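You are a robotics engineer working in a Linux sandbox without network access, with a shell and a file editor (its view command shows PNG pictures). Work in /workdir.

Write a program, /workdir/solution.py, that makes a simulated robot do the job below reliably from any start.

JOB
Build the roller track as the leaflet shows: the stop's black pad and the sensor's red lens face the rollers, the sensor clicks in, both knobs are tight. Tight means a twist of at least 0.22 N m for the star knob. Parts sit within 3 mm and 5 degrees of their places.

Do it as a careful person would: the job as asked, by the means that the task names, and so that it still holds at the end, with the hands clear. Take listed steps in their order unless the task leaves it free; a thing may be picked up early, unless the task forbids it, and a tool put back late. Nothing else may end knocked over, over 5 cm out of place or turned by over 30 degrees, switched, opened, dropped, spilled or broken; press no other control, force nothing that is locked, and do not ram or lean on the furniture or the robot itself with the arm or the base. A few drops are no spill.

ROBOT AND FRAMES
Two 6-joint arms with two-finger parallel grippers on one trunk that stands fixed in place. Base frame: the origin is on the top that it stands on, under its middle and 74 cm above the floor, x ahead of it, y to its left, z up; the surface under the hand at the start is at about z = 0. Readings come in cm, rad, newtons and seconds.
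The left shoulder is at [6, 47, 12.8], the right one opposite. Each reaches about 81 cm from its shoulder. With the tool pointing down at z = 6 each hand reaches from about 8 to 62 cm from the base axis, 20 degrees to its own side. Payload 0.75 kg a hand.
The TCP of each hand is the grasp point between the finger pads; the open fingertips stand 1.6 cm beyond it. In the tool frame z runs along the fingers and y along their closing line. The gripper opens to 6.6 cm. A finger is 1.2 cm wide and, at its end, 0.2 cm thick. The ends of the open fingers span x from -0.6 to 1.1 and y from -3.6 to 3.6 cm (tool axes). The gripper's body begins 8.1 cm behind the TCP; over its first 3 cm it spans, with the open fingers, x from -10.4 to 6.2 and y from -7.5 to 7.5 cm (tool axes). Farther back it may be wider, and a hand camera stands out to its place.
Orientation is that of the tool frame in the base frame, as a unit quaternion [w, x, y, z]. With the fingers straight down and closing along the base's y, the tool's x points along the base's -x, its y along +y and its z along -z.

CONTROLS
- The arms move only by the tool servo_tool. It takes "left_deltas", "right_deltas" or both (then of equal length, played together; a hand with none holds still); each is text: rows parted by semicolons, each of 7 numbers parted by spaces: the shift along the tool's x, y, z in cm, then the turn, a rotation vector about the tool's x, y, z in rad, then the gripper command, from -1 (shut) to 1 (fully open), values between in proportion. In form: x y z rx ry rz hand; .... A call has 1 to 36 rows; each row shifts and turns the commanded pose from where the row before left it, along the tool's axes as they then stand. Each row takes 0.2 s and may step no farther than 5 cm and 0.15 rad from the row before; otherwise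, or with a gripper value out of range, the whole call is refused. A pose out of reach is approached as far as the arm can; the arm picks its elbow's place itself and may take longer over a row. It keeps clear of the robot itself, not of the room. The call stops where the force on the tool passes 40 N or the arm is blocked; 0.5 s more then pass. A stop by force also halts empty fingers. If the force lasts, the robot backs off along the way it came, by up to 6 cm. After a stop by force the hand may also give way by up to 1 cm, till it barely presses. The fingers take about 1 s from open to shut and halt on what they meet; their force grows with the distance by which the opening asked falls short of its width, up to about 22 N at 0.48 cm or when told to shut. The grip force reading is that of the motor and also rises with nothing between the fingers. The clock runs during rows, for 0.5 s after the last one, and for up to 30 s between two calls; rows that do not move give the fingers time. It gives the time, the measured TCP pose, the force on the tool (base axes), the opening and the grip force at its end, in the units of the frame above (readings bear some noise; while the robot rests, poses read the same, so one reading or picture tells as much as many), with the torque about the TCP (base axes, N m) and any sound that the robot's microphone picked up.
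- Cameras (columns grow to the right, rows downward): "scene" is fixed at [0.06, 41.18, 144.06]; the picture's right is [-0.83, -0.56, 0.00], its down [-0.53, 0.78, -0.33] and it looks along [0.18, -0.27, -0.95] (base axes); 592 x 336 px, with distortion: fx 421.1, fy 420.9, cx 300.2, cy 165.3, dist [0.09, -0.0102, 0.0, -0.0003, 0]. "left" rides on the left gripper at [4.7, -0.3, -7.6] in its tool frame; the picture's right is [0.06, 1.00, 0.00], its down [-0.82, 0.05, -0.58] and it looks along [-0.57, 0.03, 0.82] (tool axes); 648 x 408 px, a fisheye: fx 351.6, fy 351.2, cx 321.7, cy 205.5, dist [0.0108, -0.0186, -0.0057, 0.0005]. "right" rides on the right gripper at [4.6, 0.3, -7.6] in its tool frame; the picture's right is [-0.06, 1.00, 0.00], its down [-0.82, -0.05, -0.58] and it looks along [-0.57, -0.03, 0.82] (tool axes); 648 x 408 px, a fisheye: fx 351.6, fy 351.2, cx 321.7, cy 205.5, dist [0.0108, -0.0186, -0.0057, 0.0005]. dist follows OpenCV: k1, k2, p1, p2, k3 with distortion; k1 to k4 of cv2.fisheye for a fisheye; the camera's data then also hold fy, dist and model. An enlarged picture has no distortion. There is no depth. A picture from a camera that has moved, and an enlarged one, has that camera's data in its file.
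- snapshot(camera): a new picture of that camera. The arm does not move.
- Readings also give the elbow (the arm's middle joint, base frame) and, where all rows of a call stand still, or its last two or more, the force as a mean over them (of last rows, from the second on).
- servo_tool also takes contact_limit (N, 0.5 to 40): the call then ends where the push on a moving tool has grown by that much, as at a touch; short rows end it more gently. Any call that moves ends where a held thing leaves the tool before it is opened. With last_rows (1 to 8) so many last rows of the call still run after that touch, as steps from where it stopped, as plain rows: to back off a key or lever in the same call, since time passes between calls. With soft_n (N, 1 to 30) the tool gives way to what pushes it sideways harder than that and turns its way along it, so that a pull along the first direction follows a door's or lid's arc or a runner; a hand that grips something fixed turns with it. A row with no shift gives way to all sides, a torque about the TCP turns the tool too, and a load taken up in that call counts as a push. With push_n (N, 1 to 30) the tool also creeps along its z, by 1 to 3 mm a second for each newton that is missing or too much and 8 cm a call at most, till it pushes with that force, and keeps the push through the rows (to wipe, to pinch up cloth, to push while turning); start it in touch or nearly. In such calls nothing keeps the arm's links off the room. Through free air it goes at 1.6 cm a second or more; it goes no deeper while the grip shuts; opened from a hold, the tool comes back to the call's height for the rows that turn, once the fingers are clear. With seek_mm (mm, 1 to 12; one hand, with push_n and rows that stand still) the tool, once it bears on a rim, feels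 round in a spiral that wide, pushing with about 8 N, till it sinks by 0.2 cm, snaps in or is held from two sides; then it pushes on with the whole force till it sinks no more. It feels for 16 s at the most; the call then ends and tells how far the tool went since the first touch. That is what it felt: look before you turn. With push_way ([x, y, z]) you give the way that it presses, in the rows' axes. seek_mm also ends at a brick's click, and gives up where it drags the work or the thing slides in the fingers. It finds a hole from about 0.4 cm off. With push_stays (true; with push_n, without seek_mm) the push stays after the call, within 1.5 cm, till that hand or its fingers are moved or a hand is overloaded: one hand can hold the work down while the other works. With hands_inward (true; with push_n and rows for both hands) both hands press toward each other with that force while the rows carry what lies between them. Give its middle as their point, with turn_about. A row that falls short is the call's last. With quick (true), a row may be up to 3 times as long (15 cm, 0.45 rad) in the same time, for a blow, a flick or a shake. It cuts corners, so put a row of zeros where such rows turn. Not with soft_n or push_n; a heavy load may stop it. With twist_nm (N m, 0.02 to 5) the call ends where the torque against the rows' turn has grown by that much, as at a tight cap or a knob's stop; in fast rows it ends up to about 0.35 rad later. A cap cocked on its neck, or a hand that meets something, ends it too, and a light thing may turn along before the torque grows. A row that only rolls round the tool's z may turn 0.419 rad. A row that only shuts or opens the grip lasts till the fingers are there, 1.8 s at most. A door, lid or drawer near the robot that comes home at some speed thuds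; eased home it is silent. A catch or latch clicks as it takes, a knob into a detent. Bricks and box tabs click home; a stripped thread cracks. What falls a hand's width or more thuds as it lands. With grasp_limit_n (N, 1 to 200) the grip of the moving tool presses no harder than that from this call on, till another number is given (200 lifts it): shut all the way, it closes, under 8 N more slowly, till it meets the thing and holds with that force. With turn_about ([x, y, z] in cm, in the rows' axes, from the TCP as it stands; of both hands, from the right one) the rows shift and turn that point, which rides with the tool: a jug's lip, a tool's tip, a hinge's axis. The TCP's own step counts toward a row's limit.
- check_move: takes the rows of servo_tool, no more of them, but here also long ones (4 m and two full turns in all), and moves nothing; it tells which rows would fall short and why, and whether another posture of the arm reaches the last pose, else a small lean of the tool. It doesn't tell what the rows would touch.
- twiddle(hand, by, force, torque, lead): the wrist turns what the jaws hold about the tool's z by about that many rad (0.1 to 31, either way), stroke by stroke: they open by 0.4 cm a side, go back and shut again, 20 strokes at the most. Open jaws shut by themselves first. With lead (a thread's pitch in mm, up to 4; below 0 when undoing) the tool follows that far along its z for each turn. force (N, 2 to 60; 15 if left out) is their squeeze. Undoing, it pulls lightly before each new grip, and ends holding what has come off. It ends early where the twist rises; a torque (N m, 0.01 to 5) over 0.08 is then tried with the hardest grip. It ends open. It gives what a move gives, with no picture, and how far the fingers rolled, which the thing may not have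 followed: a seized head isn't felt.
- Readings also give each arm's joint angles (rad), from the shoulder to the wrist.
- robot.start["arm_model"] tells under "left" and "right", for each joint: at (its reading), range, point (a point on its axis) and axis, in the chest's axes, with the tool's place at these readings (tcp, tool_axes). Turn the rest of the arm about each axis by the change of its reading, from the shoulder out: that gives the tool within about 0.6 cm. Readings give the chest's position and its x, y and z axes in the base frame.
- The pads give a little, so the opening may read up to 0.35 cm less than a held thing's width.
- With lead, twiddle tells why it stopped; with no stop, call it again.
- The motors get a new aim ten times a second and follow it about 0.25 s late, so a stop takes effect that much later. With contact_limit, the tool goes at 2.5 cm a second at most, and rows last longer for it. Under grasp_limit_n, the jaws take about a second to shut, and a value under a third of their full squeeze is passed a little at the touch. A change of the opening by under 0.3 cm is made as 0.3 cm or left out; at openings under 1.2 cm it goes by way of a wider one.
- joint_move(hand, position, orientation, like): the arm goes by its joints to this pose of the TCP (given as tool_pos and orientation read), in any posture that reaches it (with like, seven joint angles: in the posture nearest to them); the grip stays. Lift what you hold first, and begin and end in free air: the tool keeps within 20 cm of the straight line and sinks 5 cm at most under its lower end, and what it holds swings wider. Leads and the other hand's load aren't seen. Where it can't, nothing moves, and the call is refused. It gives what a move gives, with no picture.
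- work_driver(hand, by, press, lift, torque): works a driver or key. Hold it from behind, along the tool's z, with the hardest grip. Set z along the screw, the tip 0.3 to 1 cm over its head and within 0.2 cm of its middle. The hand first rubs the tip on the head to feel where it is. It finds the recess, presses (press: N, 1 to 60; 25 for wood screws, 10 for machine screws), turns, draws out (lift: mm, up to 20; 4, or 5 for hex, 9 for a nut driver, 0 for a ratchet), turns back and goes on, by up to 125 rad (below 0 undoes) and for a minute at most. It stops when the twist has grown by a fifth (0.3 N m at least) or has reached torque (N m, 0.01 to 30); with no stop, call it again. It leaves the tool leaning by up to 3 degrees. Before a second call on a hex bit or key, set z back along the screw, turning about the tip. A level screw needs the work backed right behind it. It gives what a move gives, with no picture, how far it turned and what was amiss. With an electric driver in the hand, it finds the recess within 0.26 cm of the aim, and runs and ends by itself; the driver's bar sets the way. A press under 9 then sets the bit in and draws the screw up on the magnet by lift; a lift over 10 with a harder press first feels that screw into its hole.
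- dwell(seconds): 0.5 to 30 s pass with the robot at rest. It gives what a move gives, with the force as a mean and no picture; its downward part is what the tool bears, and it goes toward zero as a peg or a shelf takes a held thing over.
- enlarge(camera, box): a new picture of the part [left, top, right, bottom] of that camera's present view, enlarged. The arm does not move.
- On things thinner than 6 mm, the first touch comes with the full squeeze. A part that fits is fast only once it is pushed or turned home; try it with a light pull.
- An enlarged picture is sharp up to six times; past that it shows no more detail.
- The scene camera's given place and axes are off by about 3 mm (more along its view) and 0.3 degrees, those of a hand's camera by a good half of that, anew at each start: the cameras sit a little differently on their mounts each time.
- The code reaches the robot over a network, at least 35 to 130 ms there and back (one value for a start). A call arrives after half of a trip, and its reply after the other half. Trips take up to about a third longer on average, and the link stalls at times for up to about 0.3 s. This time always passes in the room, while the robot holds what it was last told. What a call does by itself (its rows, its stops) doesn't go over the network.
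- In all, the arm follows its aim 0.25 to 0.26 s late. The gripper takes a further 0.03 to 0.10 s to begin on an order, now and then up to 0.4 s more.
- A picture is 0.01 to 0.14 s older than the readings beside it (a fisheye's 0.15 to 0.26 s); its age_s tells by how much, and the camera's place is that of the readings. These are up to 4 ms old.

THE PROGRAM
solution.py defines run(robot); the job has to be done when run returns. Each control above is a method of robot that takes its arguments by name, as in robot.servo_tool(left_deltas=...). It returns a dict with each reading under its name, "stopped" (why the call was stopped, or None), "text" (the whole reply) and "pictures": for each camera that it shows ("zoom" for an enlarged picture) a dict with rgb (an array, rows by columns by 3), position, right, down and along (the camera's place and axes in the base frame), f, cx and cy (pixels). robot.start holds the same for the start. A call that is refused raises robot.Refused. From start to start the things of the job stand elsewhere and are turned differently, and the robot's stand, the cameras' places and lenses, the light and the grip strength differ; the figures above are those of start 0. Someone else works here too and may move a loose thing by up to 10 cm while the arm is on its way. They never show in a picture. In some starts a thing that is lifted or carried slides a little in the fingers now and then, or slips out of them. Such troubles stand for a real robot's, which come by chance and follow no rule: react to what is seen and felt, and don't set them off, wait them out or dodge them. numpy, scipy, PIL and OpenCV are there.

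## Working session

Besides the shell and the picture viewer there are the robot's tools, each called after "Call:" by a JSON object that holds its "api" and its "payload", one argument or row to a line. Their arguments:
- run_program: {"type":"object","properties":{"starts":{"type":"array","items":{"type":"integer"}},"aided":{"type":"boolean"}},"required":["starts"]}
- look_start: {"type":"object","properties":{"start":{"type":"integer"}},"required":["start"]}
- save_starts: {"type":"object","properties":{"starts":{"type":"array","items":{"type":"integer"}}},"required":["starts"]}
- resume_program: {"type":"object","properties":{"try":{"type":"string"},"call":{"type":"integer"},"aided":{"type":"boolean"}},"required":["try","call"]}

Start 0 reads:
t: 0.0
left_tool_pos: [33.26, 11.88, 25.63]
left_orientation: [-0.007, 0.003, 1.0, 0.009]
left_wrist_force: [0.1, 0.0, 0.4]
left_ft_torque: [0.01, -0.02, 0.0]
left_finger_gap: 6.59
left_finger_force: 0.0
left_joint angles: [0.911, 0.339, 0.0, 1.014, 0.0, 1.812, 0.904]
left_elbow: [15.6, 34.71, 39.1]
right_tool_pos: [31.96, -14.84, 22.14]
right_orientation: [-0.007, -0.003, 1.0, -0.008]
right_wrist_force: [0.8, 0.5, 0.0]
right_ft_torque: [0.0, 0.0, -0.02]
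right_finger_gap: 6.59
right_finger_force: 0.1
right_joint angles: [0.892, 0.199, 0.0, 1.335, 0.002, 1.628, 0.883]
right_elbow: [13.39, -37.8, 41.01]
chest position: [-0.01, 0.02, 12.8]
chest axes: [[1.0, -0.0002, 0.0], [0.0002, 1.0, 0.0], [0.0, 0.0, 1.0]]
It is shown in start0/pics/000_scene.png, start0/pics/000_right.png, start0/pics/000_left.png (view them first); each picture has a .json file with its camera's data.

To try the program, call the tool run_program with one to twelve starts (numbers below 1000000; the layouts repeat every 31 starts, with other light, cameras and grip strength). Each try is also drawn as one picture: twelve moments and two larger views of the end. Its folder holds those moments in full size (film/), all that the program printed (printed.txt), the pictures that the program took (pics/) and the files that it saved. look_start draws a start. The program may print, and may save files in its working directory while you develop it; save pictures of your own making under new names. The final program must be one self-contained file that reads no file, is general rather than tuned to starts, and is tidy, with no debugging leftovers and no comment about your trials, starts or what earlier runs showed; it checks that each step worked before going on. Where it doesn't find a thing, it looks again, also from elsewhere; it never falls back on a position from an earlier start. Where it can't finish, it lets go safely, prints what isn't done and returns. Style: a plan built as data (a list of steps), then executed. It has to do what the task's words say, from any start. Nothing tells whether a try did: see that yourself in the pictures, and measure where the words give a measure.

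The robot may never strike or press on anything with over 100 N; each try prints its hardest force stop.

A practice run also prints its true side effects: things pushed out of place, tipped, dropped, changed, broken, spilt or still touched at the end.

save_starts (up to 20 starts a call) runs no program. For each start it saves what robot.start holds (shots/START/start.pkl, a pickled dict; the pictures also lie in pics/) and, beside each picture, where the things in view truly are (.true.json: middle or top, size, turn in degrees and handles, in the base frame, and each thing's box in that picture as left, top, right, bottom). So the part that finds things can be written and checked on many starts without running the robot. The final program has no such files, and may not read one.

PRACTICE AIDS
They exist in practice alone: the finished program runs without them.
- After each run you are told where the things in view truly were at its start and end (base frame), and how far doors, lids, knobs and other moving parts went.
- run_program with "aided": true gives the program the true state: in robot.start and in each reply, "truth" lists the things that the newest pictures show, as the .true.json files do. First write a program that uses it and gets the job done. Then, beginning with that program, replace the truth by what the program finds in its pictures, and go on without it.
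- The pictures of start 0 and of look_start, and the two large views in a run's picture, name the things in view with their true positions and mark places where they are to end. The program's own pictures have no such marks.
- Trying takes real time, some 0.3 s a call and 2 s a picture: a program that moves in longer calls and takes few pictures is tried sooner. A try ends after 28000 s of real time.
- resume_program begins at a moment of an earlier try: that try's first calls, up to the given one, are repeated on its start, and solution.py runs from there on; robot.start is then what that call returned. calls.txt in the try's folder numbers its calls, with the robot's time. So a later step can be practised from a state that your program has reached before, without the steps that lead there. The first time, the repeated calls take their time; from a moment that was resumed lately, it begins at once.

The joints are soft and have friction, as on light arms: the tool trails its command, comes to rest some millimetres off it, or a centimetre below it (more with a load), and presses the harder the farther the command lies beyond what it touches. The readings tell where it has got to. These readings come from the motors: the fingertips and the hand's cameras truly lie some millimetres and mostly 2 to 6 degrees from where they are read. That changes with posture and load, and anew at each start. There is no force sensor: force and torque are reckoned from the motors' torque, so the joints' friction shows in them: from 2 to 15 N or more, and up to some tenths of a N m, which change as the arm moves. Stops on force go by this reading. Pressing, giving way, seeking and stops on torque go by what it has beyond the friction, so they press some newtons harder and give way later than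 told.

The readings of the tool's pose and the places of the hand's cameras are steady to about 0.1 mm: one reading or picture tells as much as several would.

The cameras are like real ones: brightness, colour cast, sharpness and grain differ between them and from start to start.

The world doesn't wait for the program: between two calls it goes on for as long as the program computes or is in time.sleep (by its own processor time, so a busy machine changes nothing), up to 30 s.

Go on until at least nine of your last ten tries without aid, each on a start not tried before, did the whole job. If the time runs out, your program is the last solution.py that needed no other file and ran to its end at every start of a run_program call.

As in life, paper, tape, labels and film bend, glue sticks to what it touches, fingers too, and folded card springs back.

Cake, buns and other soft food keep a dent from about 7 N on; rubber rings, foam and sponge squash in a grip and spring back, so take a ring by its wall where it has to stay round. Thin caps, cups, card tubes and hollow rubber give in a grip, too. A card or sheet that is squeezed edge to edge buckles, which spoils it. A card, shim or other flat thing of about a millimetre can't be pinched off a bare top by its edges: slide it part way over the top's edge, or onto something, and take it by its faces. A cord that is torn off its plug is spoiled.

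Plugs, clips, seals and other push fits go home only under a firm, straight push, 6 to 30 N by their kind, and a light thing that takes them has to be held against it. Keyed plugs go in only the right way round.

```bash
cd /workdir; ls -laR . | head -50; cat start0/pics/*.json; nproc; free -g; python3 -V
```

```text
.:
total 16
drwxr-xr-x  4 agent agent 4096 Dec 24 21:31 .
drwxr-xr-x 22 root  root  4096 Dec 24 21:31 ..
drwxr-xr-x  2 agent agent 4096 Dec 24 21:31 pics
drwxr-xr-x  3 agent agent 4096 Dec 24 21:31 start0

./pics:
total 8
drwxr-xr-x 2 agent agent 4096 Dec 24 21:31 .
drwxr-xr-x 4 agent agent 4096 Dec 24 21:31 ..

./start0:
total 12
drwxr-xr-x 3 agent agent 4096 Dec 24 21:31 .
drwxr-xr-x 4 agent agent 4096 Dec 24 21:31 ..
drwxr-xr-x 2 agent agent 4096 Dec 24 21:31 pics

./start0/pics:
total 992
drwxr-xr-x 2 agent agent   4096 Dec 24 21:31 .
drwxr-xr-x 3 agent agent   4096 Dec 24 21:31 ..
-rw-r--r-- 1 agent agent    269 Jan  1  1970 000_left.json
-rw-r--r-- 1 agent agent 345067 Jan  1  1970 000_left.png
-rw-r--r-- 1 agent agent    275 Jan  1  1970 000_right.json
-rw-r--r-- 1 agent agent 352600 Jan  1  1970 000_right.png
-rw-r--r-- 1 agent agent    269 Jan  1  1970 000_scene.json
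-rw-r--r-- 1 agent agent 286885 Jan  1  1970 000_scene.png
{"position": [28.8, 11.5, 33.25], "right": [-0.0548, 0.9983, 0.0184], "down": [0.8244, 0.0349, 0.5648], "along": [0.5632, 0.0462, -0.825], "f": 351.6, "cx": 321.7, "cy": 205.5, "fy": 351.2, "dist": [0.0108, -0.0186, -0.0057, 0.0005], "model": "fisheye", "age_s": 0.171}{"position": [27.39, -14.47, 29.86], "right": [0.0529, 0.9985, -0.0161], "down": [0.8246, -0.0345, 0.5646], "along": [0.5633, -0.0431, -0.8252], "f": 351.6, "cx": 321.7, "cy": 205.5, "fy": 351.2, "dist": [0.0108, -0.0186, -0.0057, 0.0005], "model": "fisheye", "age_s": 0.234}{"position": [0.06, 41.18, 144.06], "right": [-0.8294, -0.5587, 0.0], "down": [-0.5281, 0.7839, -0.3264], "along": [0.1824, -0.2707, -0.9452], "f": 421.1, "cx": 300.2, "cy": 165.3, "fy": 420.9, "dist": [0.09, -0.0102, 0.0, -0.0003, 0], "model": "radial", "age_s": 0.05}2
               total        used        free      shared  buff/cache   available
Mem:               3           0           3           0           0           3
Swap:              0           0           0
Python 3.13.15
```

View /workdir/start0/pics/000_scene.png

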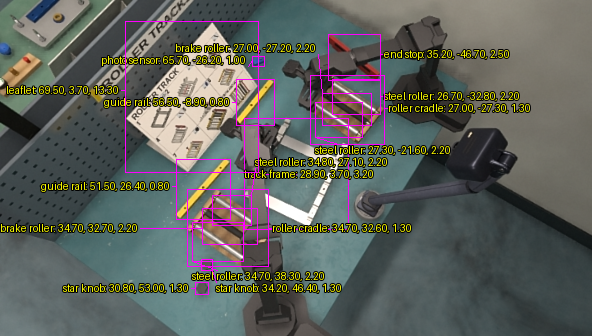

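View /workdir/start0/pics/000_right.png

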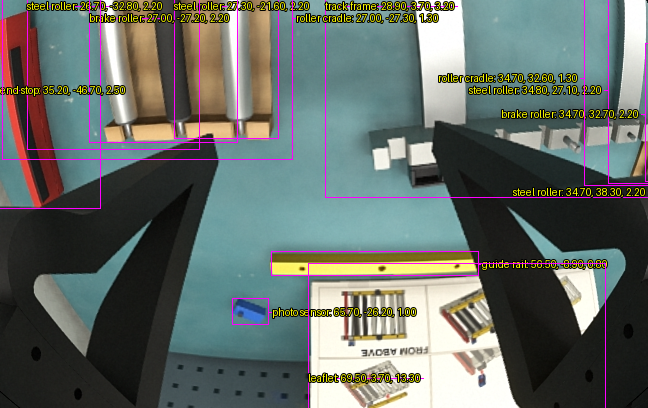

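View /workdir/start0/pics/000_left.png

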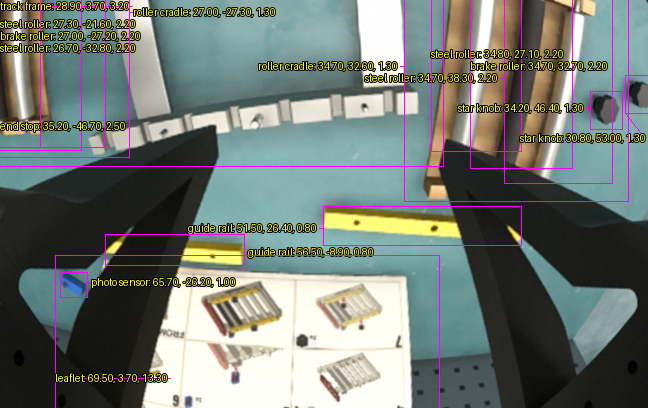

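Call:
{"api": "save_starts", "payload": {
  "starts": [0,1,2,3,4,5,6,7,8,9,10,11,12,13,14,15]
}}

```text
shots/0: start.pkl, pics/000_scene.true.json, pics/000_right.true.json, pics/000_left.true.json
shots/1: start.pkl, pics/000_scene.true.json, pics/000_right.true.json, pics/000_left.true.json
shots/2: start.pkl, pics/000_scene.true.json, pics/000_right.true.json, pics/000_left.true.json
shots/3: start.pkl, pics/000_scene.true.json, pics/000_right.true.json, pics/000_left.true.json
shots/4: start.pkl, pics/000_scene.true.json, pics/000_right.true.json, pics/000_left.true.json
shots/5: start.pkl, pics/000_scene.true.json, pics/000_right.true.json, pics/000_left.true.json
shots/6: start.pkl, pics/000_scene.true.json, pics/000_right.true.json, pics/000_left.true.json
shots/7: start.pkl, pics/000_scene.true.json, pics/000_right.true.json, pics/000_left.true.json
shots/8: start.pkl, pics/000_scene.true.json, pics/000_right.true.json, pics/000_left.true.json
shots/9: start.pkl, pics/000_scene.true.json, pics/000_right.true.json, pics/000_left.true.json
shots/10: start.pkl, pics/000_scene.true.json, pics/000_right.true.json, pics/000_left.true.json
shots/11: start.pkl, pics/000_scene.true.json, pics/000_right.true.json, pics/000_left.true.json
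shots/12: start.pkl, pics/000_scene.true.json, pics/000_right.true.json, pics/000_left.true.json
shots/13: start.pkl, pics/000_scene.true.json, pics/000_right.true.json, pics/000_left.true.json
shots/14: start.pkl, pics/000_scene.true.json, pics/000_right.true.json, pics/000_left.true.json
shots/15: start.pkl, pics/000_scene.true.json, pics/000_right.true.json, pics/000_left.true.json
```

```bash
cd /workdir; cat > solution.py <<'EOF'
import numpy as np, pickle
def run(robot):
    s = robot.start
    for k,v in s.items():
        if k!='pictures': print(k, v)
    for box in ([120,15,265,180],[120,60,200,180],[170,15,265,120],[230,110,360,230],[300,25,400,145],[170,150,280,300]):
        r = robot.enlarge(camera='scene', box=box)
        print(r['text'])
    print(dir(robot))
EOF
```

```text
(no output)
```

Call:
{"api": "run_program", "payload": {
  "starts": [0],
  "aided": true
}}

```text
start 0: the program ran to its end; ended at 0 s after 6 calls; force stops 0; side effects: none; picture: runs/002_start0/film.png
truly, at the start (base frame, cm): track frame middle [28.9, 3.7, 3.2], turned -82.0 degrees; steel roller middle [34.7, 38.3, 2.2], turned -90.0 degrees; steel roller middle [27.3, -21.6, 2.2], turned -93.0 degrees; steel roller middle [34.8, 27.1, 2.2], turned -90.0 degrees; steel roller middle [26.7, -32.8, 2.2], turned -93.0 degrees; brake roller middle [34.7, 32.7, 2.2], turned -90.0 degrees; brake roller middle [27.0, -27.2, 2.2], turned -93.0 degrees; end stop middle [35.2, -46.7, 2.5], turned -100.0 degrees; guide rail middle [51.5, 26.4, 0.8], turned 87.0 degrees; guide rail middle [56.5, -8.9, 0.8], turned -91.0 degrees; star knob middle [34.2, 46.4, 1.3], turned -68.0 degrees; star knob middle [30.8, 53.0, 1.3], turned -79.0 degrees; photo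 sensor middle [65.7, -26.2, 1.0], turned -32.0 degrees; roller cradle middle [27.0, -27.3, 1.3], turned -93.0 degrees; roller cradle middle [34.7, 32.6, 1.3], turned -90.0 degrees; leaflet middle [69.5, 3.7, 13.3], turned -90.0 degrees
truly, at the end (base frame, cm): track frame middle [28.9, 3.7, 3.2], turned -82.0 degrees; steel roller middle [34.7, 38.3, 2.2], turned -90.0 degrees; steel roller middle [27.3, -21.6, 2.2], turned -93.0 degrees; steel roller middle [34.8, 27.1, 2.2], turned -90.0 degrees; steel roller middle [26.7, -32.8, 2.2], turned -93.0 degrees; brake roller middle [34.7, 32.7, 2.2], turned -90.0 degrees; brake roller middle [27.0, -27.2, 2.2], turned -93.0 degrees; end stop middle [35.2, -46.7, 2.5], turned -100.0 degrees; guide rail middle [51.5, 26.4, 0.8], turned 87.0 degrees; guide rail middle [56.5, -8.9, 0.8], turned -91.0 degrees; star knob middle [34.2, 46.4, 1.3], turned -68.0 degrees; star knob middle [30.8, 53.0, 1.3], turned -79.0 degrees; photo sensor middle [65.7, -26.2, 1.0], turned -32.0 degrees; roller cradle middle [27.0, -27.3, 1.3], turned -93.0 degrees; roller cradle middle [34.7, 32.6, 1.3], turned -90.0 degrees; leaflet middle [69.5, 3.7, 13.3], turned -90.0 degrees
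, {'name': 'roller cradle', 'centre': [34.7, 32.6, 1.3], 'size': [16.4, 24.4, 2.6], 'yaw': -90.0, 'tilt': 0, 'foot_top_z': [0.0, 2.6]}, {'name': 'leaflet', 'centre': [69.5, 3.7, 13.3], 'size': [42.0, 19.3, 26.5], 'yaw': -90.0, 'tilt': 0, 'foot_top_z': [0.0, 26.5]}]
arm_model {'left': {'at': [0.91019, 0.33894, 0.0, 1.01386, 0.00017, 1.8113, 0.9046], 'range': [[-3.05433, 3.05433], [-1.81514, 1.22173], [0.0, 0.0], [0.03491, 3.10669], [-3.05433, 3.05433], [-1.8326, 2.19911], [-3.05433, 3.05433]], 'point': [[6.0, 47.0, -4.8], [6.0, 47.0, 0.0], [6.0, 47.0, 0.0], [15.56, 34.69, 26.32], [27.55, 19.27, 30.65], [33.54, 11.56, 32.81], [33.39, 11.75, 22.34]], 'axis': [[0.0, 0.0, -1.0], [0.7897, 0.6136, 0.0], [0.0, 0.0, 0.0], [0.7897, 0.6136, 0.0], [-0.599, 0.7709, -0.2164], [0.7897, 0.6135, -0.0001], [0.0138, -0.0175, 0.9998]], 'slides': [False, False, False, False, False, False, False], 'tcp': [33.27, 11.91, 12.84], 'tool_axes': [[-0.9999, 0.0048, 0.0131], [0.005, 0.9998, 0.0175], [-0.013, 0.0175, -0.9998]]}, 'right': {'at': [0.89134, 0.19949, 0.0, 1.33483, 0.00105, 1.62857, 0.88383], 'range': [[-3.05433, 3.05433], [-1.81514, 1.22173], [0.0, 0.0], [0.03491, 3.10669], [-3.05433, 3.05433], [-1.8326, 2.19911], [-3.05433, 3.05433]], 'point': [[6.0, -47.0, -4.8], [6.0, -47.0, 0.0], [6.0, -47.0, 0.0], [13.4, -37.83, 28.23], [25.96, -22.29, 28.96], [32.24, -14.51, 29.32], [32.09, -14.68, 18.85]], 'axis': [[0.0, 0.0, 1.0], [-0.7779, 0.6284, 0.0], [0.0, 0.0, 0.0], [-0.7779, 0.6284, 0.0], [0.628, 0.7774, 0.0364], [-0.7779, 0.6284, 0.0011], [-0.0142, -0.0159, -0.9998]], 'slides': [False, False, False, False, False, False, False], 'tcp': [31.97, -14.83, 9.35], 'tool_axes': [[-0.9999, -0.0067, 0.0135], [-0.0069, 0.9999, -0.0158], [-0.0134, -0.0159, -0.9998]]}}
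2.05 times; it has an f, cx and cy of its own
2.81 times; it has an f, cx and cy of its own
3.23 times; it has an f, cx and cy of its own
2.79 times; it has an f, cx and cy of its own
2.82 times; it has an f, cx and cy of its own
2.25 times; it has an f, cx and cy of its own
['Refused', '__class__', '__delattr__', '__dict__', '__dir__', '__doc__', '__eq__', '__firstlineno__', '__format__', '__ge__', '__getattr__', '__getattribute__', '__getstate__', '__gt__', '__hash__', '__init__', '__init_subclass__', '__le__', '__lt__', '__module__', '__ne__', '__new__', '__reduce__', '__reduce_ex__', '__repr__', '__setattr__', '__sizeof__', '__static_attributes__', '__str__', '__subclasshook__', '__weakref__', '_answer', '_n', 'start']
```

```bash
cd /workdir; ls -R runs | head -50; cat runs/002_start0/printed.txt | cut -c1-3000; cat runs/002_start0/calls.txt; cat shots/0/pics/000_scene.true.json
```

```text
runs:
002_start0

runs/002_start0:
calls.txt
film
film.png
pics
printed.txt
solution.py

runs/002_start0/film:
00_0s.png
01_0s.png
02_0s.png
03_0s.png
04_0s.png
05_0s.png
06_0s.png
07_0s.png
08_0s.png
09_0s.png
10_0s.png
11_0s.png

runs/002_start0/pics:
000_left.json
000_left.png
000_right.json
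000_right.png
000_scene.json
000_scene.png
001_zoom.json
001_zoom.png
002_zoom.json
002_zoom.png
003_zoom.json
003_zoom.png
004_zoom.json
004_zoom.png
005_zoom.json
005_zoom.png
006_zoom.json
006_zoom.png
stopped None
text t: 0.0
left_tool_pos: [33.26, 11.88, 25.63]
left_orientation: [-0.007, 0.003, 1.0, 0.009]
left_wrist_force: [0.1, 0.0, 0.4]
left_ft_torque: [0.01, -0.02, 0.0]
left_finger_gap: 6.59
left_finger_force: 0.0
left_joint angles: [0.911, 0.339, 0.0, 1.014, 0.0, 1.812, 0.904]
left_elbow: [15.6, 34.71, 39.1]
right_tool_pos: [31.96, -14.84, 22.14]
right_orientation: [-0.007, -0.003, 1.0, -0.008]
right_wrist_force: [0.8, 0.5, 0.0]
right_ft_torque: [0.0, 0.0, -0.02]
right_finger_gap: 6.59
right_finger_force: 0.1
right_joint angles: [0.892, 0.199, 0.0, 1.335, 0.002, 1.628, 0.883]
right_elbow: [13.39, -37.8, 41.01]
chest position: [-0.01, 0.02, 12.8]
chest axes: [[1.0, -0.0002, 0.0], [0.0002, 1.0, 0.0], [0.0, 0.0, 1.0]]
t 0.0
left_tool_pos [33.26, 11.88, 25.63]
left_orientation [-0.007, 0.003, 1.0, 0.009]
left_wrist_force [0.1, 0.0, 0.4]
left_ft_torque [0.01, -0.02, 0.0]
left_finger_gap 6.59
left_finger_force 0.0
left_joint angles [0.911, 0.339, 0.0, 1.014, 0.0, 1.812, 0.904]
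left_elbow [15.6, 34.71, 39.1]
right_tool_pos [31.96, -14.84, 22.14]
right_orientation [-0.007, -0.003, 1.0, -0.008]
right_wrist_force [0.8, 0.5, 0.0]
right_ft_torque [0.0, 0.0, -0.02]
right_finger_gap 6.59
right_finger_force 0.1
right_joint angles [0.892, 0.199, 0.0, 1.335, 0.002, 1.628, 0.883]
right_elbow [13.39, -37.8, 41.01]
chest position [-0.01, 0.02, 12.8]
chest axes [[1.0, -0.0002, 0.0], [0.0002, 1.0, 0.0], [0.0, 0.0, 1.0]]
truth [{'name': 'track frame', 'centre': [28.9, 3.7, 3.2], 'size': [32.5, 27.6, 6.4], 'yaw': -82.0, 'tilt': 0, 'foot_top_z': [0.0, 6.4]}, {'name': 'steel roller', 'centre': [34.7, 38.3, 2.2], 'size': [2.3, 23.6, 2.3], 'yaw': -90.0, 'tilt': 9, 'foot_top_z': [0.9, 3.5]}, {'name': 'steel roller', 'centre': [27.3, -21.6, 2.2], 'size': [2.3, 23.6, 2.3], 'yaw': -93.0, 'tilt': 9, 'foot_top_z': [0.9, 3.5]}, {'name': 'steel roller', 'centre': [34.8, 27.1, 2.2], 'size': [2.3, 23.6, 2.3], 'yaw': -90.0, 'tilt': 9, 'foot_top_z': [0.9, 3.5]}, {'name': 'steel roller', 'centre': [26.7, -32.8, 2.2], 'size': [2.3, 23.6, 2.3], 'yaw': -93.0, 'tilt': 9, 'foot_top_z': [0.9, 3.5]}, {'name': 'brake roller', 'centre': [34.7, 32.7, 2.2], 'size': [2.3, 23.6, 2.3], 'yaw': -90.0, 'tilt': 9, 'foot_top_z': [0.9, 3.5]}, {'name': 'brake roller', 'centre': [27.0, -27.2, 2.2], 'size': [2.3, 23.6, 2.3], 'yaw': -93.0, 'tilt': 9, 'foot_top_z': [0.9, 3.5]}, {'name': 'end stop', 'centre': [35.2, -46.7, 2.5], 'size': [1.7, 24.8, 5.0], 'yaw': -100.0, 'tilt': 0, 'foot_top_z': [0.0, 5.0]}, {'name': 'guide rail', 'centre': [51.5, 26.4, 0.8], 'size': [25.6, 2.0, 1.6], 'yaw': 87.0, 'tilt': 0, 'foot_top_z': [0.0, 1.6]}, {'name': 'guide rail', 'centre': [56.5, -8.9, 0.8], 'size': [25.6, 2.0, 1.6], 'yaw': -91.0, 'tilt': 0, 'foot_top_z': [0.0, 1.6]}, {'name': 'star knob', 'centre': [34.2, 46.4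, 1.3], 'size': [3.4, 3.4, 2.5], 'yaw': -68.0, 'tilt': 0, 'foot_top_z': [0.0, 2.5]}, {'name': 'star knob', 'centre': [30.8, 53.0, 1.3], 'size': [3.4, 3.4, 2.5], 'yaw': -79.0, 'tilt': 0, 'foot_top_z': [0.0, 2.5]}, {'name': 'photo sensor', 'centre': [65.7, -26.2, 1.0], 'size': [2.2, 2.0, 4.2], 'yaw': -32.0, 'tilt': 90, 'foot_top_z': [0.0, 2.0]}, {'name': 'roller cradle', 'centre': [27.0, -27.3, 1.3], 'size': [16.4, 24.4, 2.6], 'yaw': -93.0, 'tilt': 0, 'foot_top_z': [0.0, 2.6]}, {'name': 'roller cradle', 'centre': [34.7, 32.6, 1.3], 'size': [16.4, 24.4, 2.6], 'yaw': -90.0, 'tilt': 0, 'foot_top_z': [0.0, 2.6]}, {'name': 'leaflet', 'centre': [69.5, 3.7, 13.3], 'size': [42.0, 19.3, 26.5], 'yaw': -90.0, 'tilt': 0, 'foot_top_z': [0.0, 26.5]}]
arm_model {'left': {'at': [0.91019, 0.33894, 0.0, 1.01386, 0.00017, 1.8113, 0.9046], 'range': [[-3.05433, 3.05433], [-1.81514, 1.22173], [0.0, 0.0], [0.03491, 3.10669], [-3.05433, 3.05433], [-1.8326, 2.19911], [-3.05433, 3.05433]], 'point': [[6.0, 47.0, -4.8], [6.0, 47.0, 0.0], [6.0, 47.0, 0.0], [15.56, 34.69, 26.32], [27.55, 19.27, 30.65], [33.54, 11.56, 32.81], [33.39, 11.75, 22.34]], 'axis': [[0.0, 0.0, -1.0], [0.7897, 0.6136, 0.0], [0.0, 0.0, 0.0], [0.7897, 0.6136, 0.0], [-0.599, 0.7709, -0.2164], [0.7897, 0.6135, -0.0001], [0.0138, -0.0175, 0.9998]], 'slides': [False, False, False, False, False, False, False], 'tcp': [33.27, 11.91, 12.84], 'tool_axes': [[-0.9999, 0.0048, 0.0131], [0.005, 0.9998, 0.0175], [-0.013, 0.0175, -0.9998]]}, 'right': {'at': [0.89134, 0.19949, 0.0, 1.33483, 0.00105, 1.62857, 0.88383], 'range': [[-3.05433, 3.05433], [-1.81514, 1.22173], [0.0, 0.0], [0.03491, 3.10669], [-3.05433, 3.05433], [-1.8326, 2.19911], [-3.05433, 3.05433]], 'point': [[6.0, -47.0, -4.8], [6.0, -47.0, 0.0], [6.0, -47.0, 0.0], [13.4, -37.83, 28.23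], [25.96, -22.29, 28.96], [32.24, -14.51, 29.32], [32.09, -14.68, 18.85]], 'axis': [[0.0, 0.0, 1.0], [-0.7779, 0.6284, 0.0], [0.0, 0.0, 0.0], [-0.7779, 0.6284, 0.0], [0.628, 0.7774, 0.0364], [-0.7779, 0.6284, 0.0011], [-0.0142, -0.0159, -0.9998]], 'slides': [False, False, False, False, False, False, False], 'tcp': [31.97, -14.83, 9.35], 'tool_axes': [[-0.9999, -0.0067, 0.0135], [-0.0069, 0.9999, -0.0158], [-0.0134, -0.0159, -0.9998]]}}
2.05 times; it has an f, cx and cy of its own
2.81 times; it has an f, cx and cy of its own
3.23 times; it has an f, cx and cy of its own
2.79 times; it has an f, cx and cy of its own
2.82 times; it has an f, cx and cy of its own
2.25 times; it has an f, cx and cy of its own
['Refused', '__class__', '__delattr__', '__dict__', '__dir__', '__doc__', '__eq__', '__firstlineno__', '__format__', '__ge__', '__getattr__', '__getattribute__', '__getstate__', '__gt__', '__hash__', '__init__', '__init_subclass__', '__le__', '__lt__', '__module__', '__ne__', '__new__', '__reduce__', '__reduce_ex__', '__repr__', '__setattr__', '__sizeof__', '__static_attributes__', '__str__', '__subclasshook__', '__weakref__', '_answer', '_n', 'start']
1 0.1 s enlarge
2 0.1 s enlarge
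3 0.2 s enlarge
4 0.2 s enlarge
5 0.3 s enlarge
6 0.4 s enlarge
{"time_s": 0.0, "things": [{"name": "track frame", "centre": [28.9, 3.7, 3.2], "size": [32.5, 27.6, 6.4], "yaw": -82.0, "tilt": 0, "foot_top_z": [0.0, 6.4], "box": [244, 118, 348, 229]}, {"name": "steel roller", "centre": [34.7, 38.3, 2.2], "size": [2.3, 23.6, 2.3], "yaw": -90.0, "tilt": 9, "foot_top_z": [0.9, 3.5], "box": [192, 222, 243, 261]}, {"name": "steel roller", "centre": [27.3, -21.6, 2.2], "size": [2.3, 23.6, 2.3], "yaw": -93.0, "tilt": 9, "foot_top_z": [0.9, 3.5], "box": [315, 102, 362, 137]}, {"name": "steel roller", "centre": [34.8, 27.1, 2.2], "size": [2.3, 23.6, 2.3], "yaw": -90.0, "tilt": 9, "foot_top_z": [0.9, 3.5], "box": [212, 195, 251, 225]}, {"name": "steel roller", "centre": [26.7, -32.8, 2.2], "size": [2.3, 23.6, 2.3], "yaw": -93.0, "tilt": 9, "foot_top_z": [0.9, 3.5], "box": [332, 79, 380, 114]}, {"name": "brake roller", "centre": [34.7, 32.7, 2.2], "size": [2.3, 23.6, 2.3], "yaw": -90.0, "tilt": 9, "foot_top_z": [0.9, 3.5], "box": [202, 208, 257, 244]}, {"name": "brake roller", "centre": [27.0, -27.2, 2.2], "size": [2.3, 23.6, 2.3], "yaw": -93.0, "tilt": 9, "foot_top_z": [0.9, 3.5], "box": [322, 93, 371, 125]}, {"name": "end stop", "centre": [35.2, -46.7, 2.5], "size": [1.7, 24.8, 5.0], "yaw": -100.0, "tilt": 0, "foot_top_z": [0.0, 5.0], "box": [328, 34, 380, 80]}, {"name": "guide rail", "centre": [51.5, 26.4, 0.8], "size": [25.6, 2.0, 1.6], "yaw": 87.0, "tilt": 0, "foot_top_z": [0.0, 1.6], "box": [176, 159, 230, 219]}, {"name": "guide rail", "centre": [56.5, -8.9, 0.8], "size": [25.6, 2.0, 1.6], "yaw": -91.0, "tilt": 0, "foot_top_z": [0.0, 1.6], "box": [236, 79, 274, 125]}, {"name": "star knob", "centre": [34.2, 46.4, 1.3], "size": [3.4, 3.4, 2.5], "yaw": -68.0, "tilt": 0, "foot_top_z":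 [0.0, 2.5], "box": [201, 259, 212, 270]}, {"name": "star knob", "centre": [30.8, 53.0, 1.3], "size": [3.4, 3.4, 2.5], "yaw": -79.0, "tilt": 0, "foot_top_z": [0.0, 2.5], "box": [195, 282, 208, 294]}, {"name": "photo sensor", "centre": [65.7, -26.2, 1.0], "size": [2.2, 2.0, 4.2], "yaw": -32.0, "tilt": 90, "foot_top_z": [0.0, 2.0], "box": [252, 56, 264, 66]}, {"name": "roller cradle", "centre": [27.0, -27.3, 1.3], "size": [16.4, 24.4, 2.6], "yaw": -93.0, "tilt": 0, "foot_top_z": [0.0, 2.6], "box": [310, 75, 384, 144]}, {"name": "roller cradle", "centre": [34.7, 32.6, 1.3], "size": [16.4, 24.4, 2.6], "yaw": -90.0, "tilt": 0, "foot_top_z": [0.0, 2.6], "box": [187, 189, 268, 266]}, {"name": "leaflet", "centre": [69.5, 3.7, 13.3], "size": [42.0, 19.3, 26.5], "yaw": -90.0, "tilt": 0, "foot_top_z": [0.0, 26.5], "box": [125, 21, 258, 172]}]}
```

View /workdir/runs/002_start0/film.png

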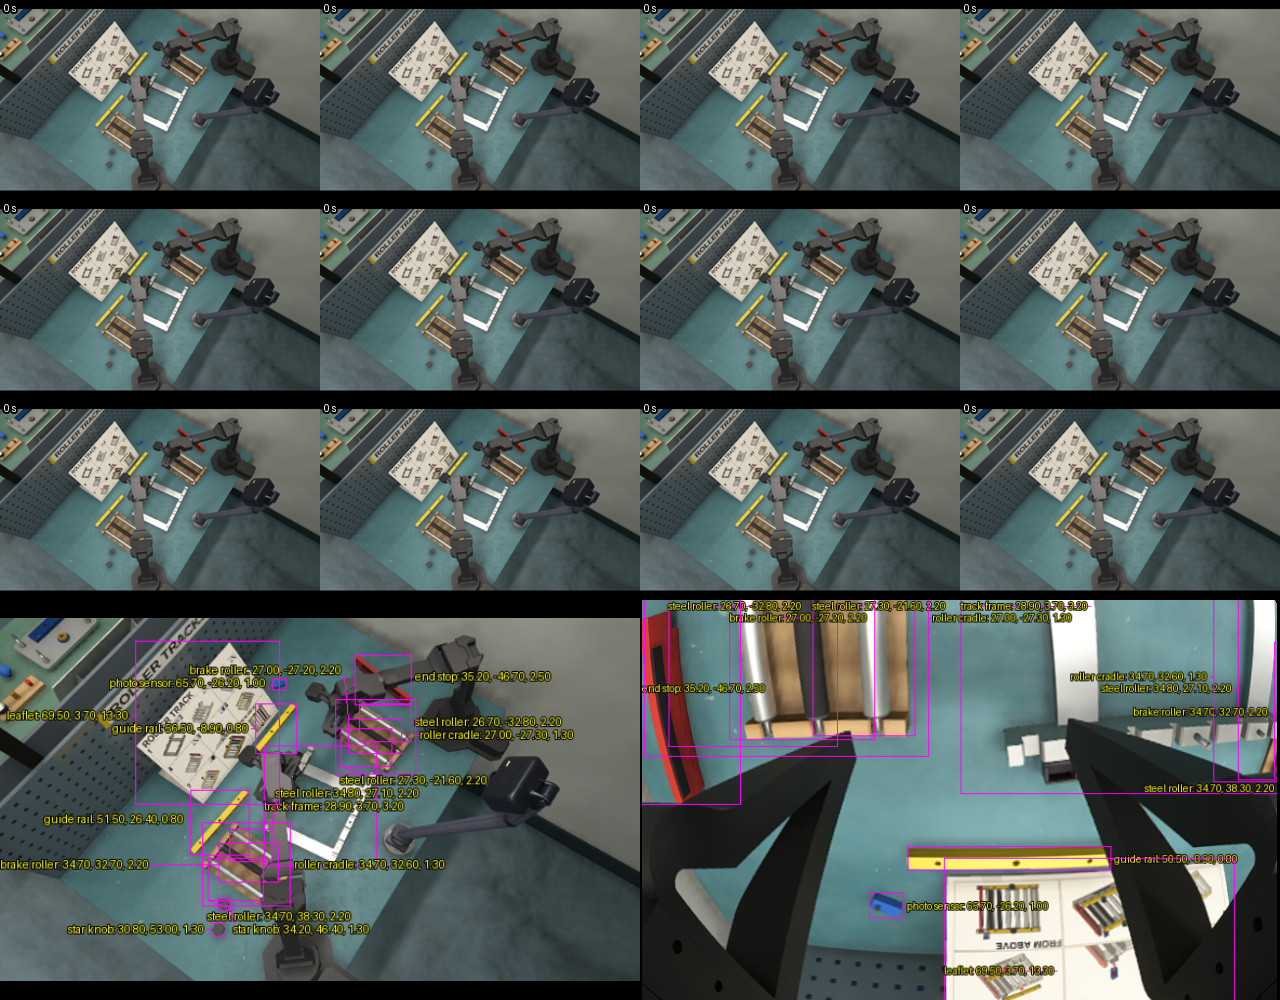

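View /workdir/runs/002_start0/pics/001_zoom.png

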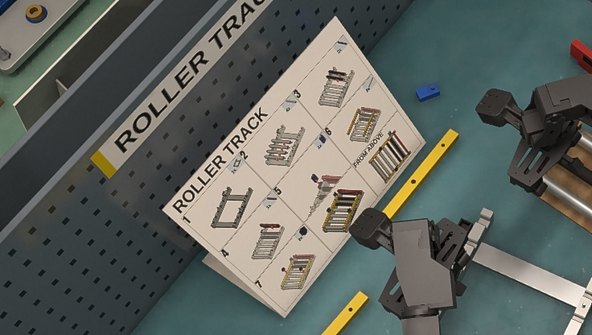

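```bash
cd /workdir; cat runs/002_start0/pics/001_zoom.json; echo; python3 - <<'EOF'
from PIL import Image
import json
ims=[Image.open(f'shots/{i}/pics/000_scene.png') for i in range(16)]
print([im.size for im in ims])
W,H=592,336
for k in range(2):
    M=Image.new('RGB',(W*3,H*3))
    for j,im in enumerate(ims[k*8:k*8+8]):
        M.paste(im,((j%3)*W,(j//3)*H))
    M.save(f'pics/m{k}.png')
for i in range(16):
    d=json.load(open(f'shots/{i}/pics/000_scene.true.json'))
    c=json.load(open(f'shots/{i}/pics/000_scene.json'))
    print(i, c['position'], c['f'], c['dist'])
    print('   ', '; '.join(f"{t['name']} {t['centre'][:2]} {t['yaw']:.0f}" for t in d['things'] if 'roller' not in t['name'] or 'cradle' in t['name']))
EOF
```

```text
{"position": [0.06, 41.18, 144.06], "right": [-0.8294, -0.5587, 0.0], "down": [-0.5281, 0.7839, -0.3264], "along": [0.1824, -0.2707, -0.9452], "f": 862.3, "cx": 513.0, "cy": 304.3, "age_s": 0.044}
[(592, 336), (592, 336), (592, 336), (592, 336), (592, 336), (592, 336), (592, 336), (592, 336), (592, 336), (592, 336), (592, 336), (592, 336), (592, 336), (592, 336), (592, 336), (592, 336)]
0 [0.06, 41.18, 144.06] 421.1 [0.09, -0.0102, 0.0, -0.0003, 0]
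    track frame [28.9, 3.7] -82; end stop [35.2, -46.7] -100; guide rail [51.5, 26.4] 87; guide rail [56.5, -8.9] -91; star knob [34.2, 46.4] -68; star knob [30.8, 53.0] -79; photo sensor [65.7, -26.2] -32; roller cradle [27.0, -27.3] -93; roller cradle [34.7, 32.6] -90; leaflet [69.5, 3.7] -90
1 [-18.18, 4.61, 148.84] 447.1 [0.09, -0.0102, 0.0, -0.0003, 0]
    track frame [27.0, 3.8] -3; end stop [40.6, -46.9] -171; guide rail [54.6, 44.0] -7; guide rail [51.9, -15.6] 93; star knob [53.7, 33.6] -86; star knob [53.2, 25.2] 102; photo sensor [61.9, -34.9] 66; roller cradle [35.0, 28.9] -89; roller cradle [36.0, -23.7] -89; leaflet [68.7, 5.3] -92
2 [-21.3, 110.09, 141.7] 447.1 [0.09, -0.0102, 0.0, -0.0003, 0]
    track frame [29.1, 2.5] -89; end stop [38.6, -41.2] 92; guide rail [50.8, 29.0] -84; guide rail [48.7, -12.4] -98; star knob [34.7, 47.3] 57; star knob [60.6, 30.1] -120; photo sensor [47.8, -35.2] 100; roller cradle [27.8, -28.6] -96; roller cradle [32.6, 30.1] -85; leaflet [67.7, 1.2] -89
3 [0.94, 4.7, 112.34] 447.1 [0.09, -0.0102, 0.0, -0.0003, 0]
    track frame [33.4, 2.1] -91; end stop [34.6, -47.3] -83; guide rail [54.3, 26.2] -85; guide rail [54.5, -7.2] -95; star knob [37.5, 51.8] -20; star knob [62.7, 37.5] 93; photo sensor [56.2, -29.4] 133; roller cradle [31.9, -24.9] -88; roller cradle [36.3, 30.8] -96; leaflet [68.7, -2.6] -92
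4 [-61.64, 108.89, 112.81] 447.1 [0.09, -0.0102, 0.0, -0.0003, 0]
    track frame [27.4, -6.7] -162; end stop [30.6, -55.2] 78; guide rail [54.0, 15.2] -86; guide rail [53.3, -24.8] -85; star knob [48.6, 42.8] 67; star knob [38.5, 41.8] 121; photo sensor [64.5, -35.4] -84; roller cradle [35.8, -37.4] -83; roller cradle [22.9, 21.6] -90
5 [0.69, -15.67, 110.78] 447.1 [0.09, -0.0102, 0.0, -0.0003, 0]
    track frame [32.1, -6.9] -94; end stop [29.1, -57.7] 78; guide rail [54.4, 11.1] -91; guide rail [50.8, -25.8] -89; star knob [36.4, 36.2] -118; star knob [17.7, 33.9] -91; photo sensor [64.3, -34.5] 50; roller cradle [33.7, -34.9] -87; roller cradle [36.1, 22.2] -88; leaflet [67.9, 3.6] -93
6 [-50.28, 121.12, 119.44] 447.1 [0.09, -0.0102, 0.0, -0.0003, 0]
    track frame [29.2, 8.7] -10; end stop [27.5, -34.6] -92; guide rail [52.5, 34.4] 92; guide rail [52.3, 0.5] -97; star knob [42.5, 51.2] -10; star knob [59.4, 41.3] -104; photo sensor [51.2, -36.5] 14; roller cradle [30.2, -19.0] -93; roller cradle [36.0, 38.1] -96; leaflet [67.0, 11.9] -92
7 [8.86, -32.6, 116.41] 414.1 [0.09, -0.0102, 0.0, -0.0003, 0]
    track frame [31.2, -8.2] -89; end stop [38.2, -56.8] -67; guide rail [53.8, 11.3] -89; guide rail [53.3, -22.7] 99; star knob [34.7, 38.1] -103; star knob [41.6, 43.0] -134; photo sensor [60.7, -38.0] -3; roller cradle [38.1, 24.7] -92; roller cradle [34.5, -35.5] -90
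8 [-6.55, -7.02, 152.26] 447.1 [0.09, -0.0102, 0.0, -0.0003, 0]
    track frame [35.6, 3.7] -88; end stop [41.6, -48.2] -68; guide rail [53.4, 23.8] -93; guide rail [54.0, -6.5] -95; star knob [21.5, 45.5] -108; star knob [43.5, 50.5] -91; photo sensor [61.4, -27.5] -147; roller cradle [24.5, -28.2] -91; roller cradle [31.9, 31.7] -87; leaflet [68.4, 6.1] -91
9 [7.62, 24.8, 111.73] 371.4 [0.09, -0.0102, 0.0, -0.0003, 0]
    track frame [33.3, 5.3] -90; end stop [28.4, -45.1] -125; guide rail [58.1, 36.2] -112; guide rail [51.6, 1.0] -87; star knob [35.0, 50.0] 17; star knob [44.9, 47.6] 176; photo sensor [51.3, -24.3] -151; roller cradle [32.9, -25.1] -88; roller cradle [30.7, 34.6] -90; leaflet [68.8, 0.0] -88
10 [-12.26, -4.35, 150.61] 447.1 [0.09, -0.0102, 0.0, -0.0003, 0]
    track frame [34.5, 3.9] -94; end stop [46.5, -39.7] 169; guide rail [55.4, 27.4] 90; guide rail [55.3, -7.1] -88; star knob [52.3, 45.5] -76; star knob [26.2, 53.5] -8; photo sensor [49.3, -19.8] -137; roller cradle [26.4, -25.3] -96; roller cradle [29.6, 31.5] -93; leaflet [69.3, 3.4] -91
11 [-46.57, 65.9, 115.14] 447.1 [0.09, -0.0102, 0.0, -0.0003, 0]
    track frame [28.1, -6.9] -83; end stop [38.9, -59.5] 105; guide rail [48.9, 34.4] -80; guide rail [49.9, -19.5] -100; star knob [27.2, 38.5] -33; star knob [31.4, 46.8] 0; photo sensor [51.7, -39.3] 30; roller cradle [29.5, 21.5] -90; roller cradle [32.8, -39.8] -89; leaflet [63.9, -7.0] -90
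12 [10.83, -6.84, 114.41] 407.6 [0.09, -0.0102, 0.0, -0.0003, 0]
    track frame [26.1, -8.4] -5; end stop [30.0, -51.0] -74; guide rail [51.2, 11.7] -73; guide rail [55.7, -19.2] -88; star knob [25.0, 40.6] 118; star knob [43.8, 34.4] 25; photo sensor [53.7, -43.6] 22; roller cradle [33.2, -35.3] -82; roller cradle [28.3, 21.3] -86; leaflet [69.2, -11.5] -90
13 [-1.26, -47.61, 146.83] 447.1 [0.09, -0.0102, 0.0, -0.0003, 0]
    track frame [28.2, -3.0] -174; end stop [40.7, -54.0] -121; guide rail [53.9, 23.7] -80; guide rail [52.0, -6.2] -78; star knob [43.2, 47.4] -120; star knob [28.5, 47.2] -37; photo sensor [64.3, -31.1] -50; roller cradle [28.7, -30.5] -94; roller cradle [32.4, 25.8] -96; leaflet [69.3, -3.3] -89
14 [-3.66, 8.92, 150.52] 447.1 [0.09, -0.0102, 0.0, -0.0003, 0]
    track frame [28.1, 2.0] -16; end stop [28.3, -43.5] 58; guide rail [52.1, 29.9] -99; guide rail [52.8, -8.7] -85; star knob [25.4, 53.6] 46; star knob [38.5, 47.8] 125; photo sensor [60.5, -21.9] -167; roller cradle [36.9, -26.1] -90; roller cradle [29.0, 30.6] -86; leaflet [67.0, 5.1] -91
15 [7.55, 24.31, 117.89] 285.3 [0.09, -0.0102, 0.0, -0.0003, 0]
    track frame [23.4, -5.2] -91; end stop [29.7, -56.1] -19; guide rail [56.0, 29.4] -112; guide rail [59.7, -48.1] -81; star knob [19.8, 41.0] -73; star knob [40.3, 38.0] -1; photo sensor [45.3, -50.1] -90; roller cradle [26.2, 25.1] -95; roller cradle [35.4, -33.5] -93
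```

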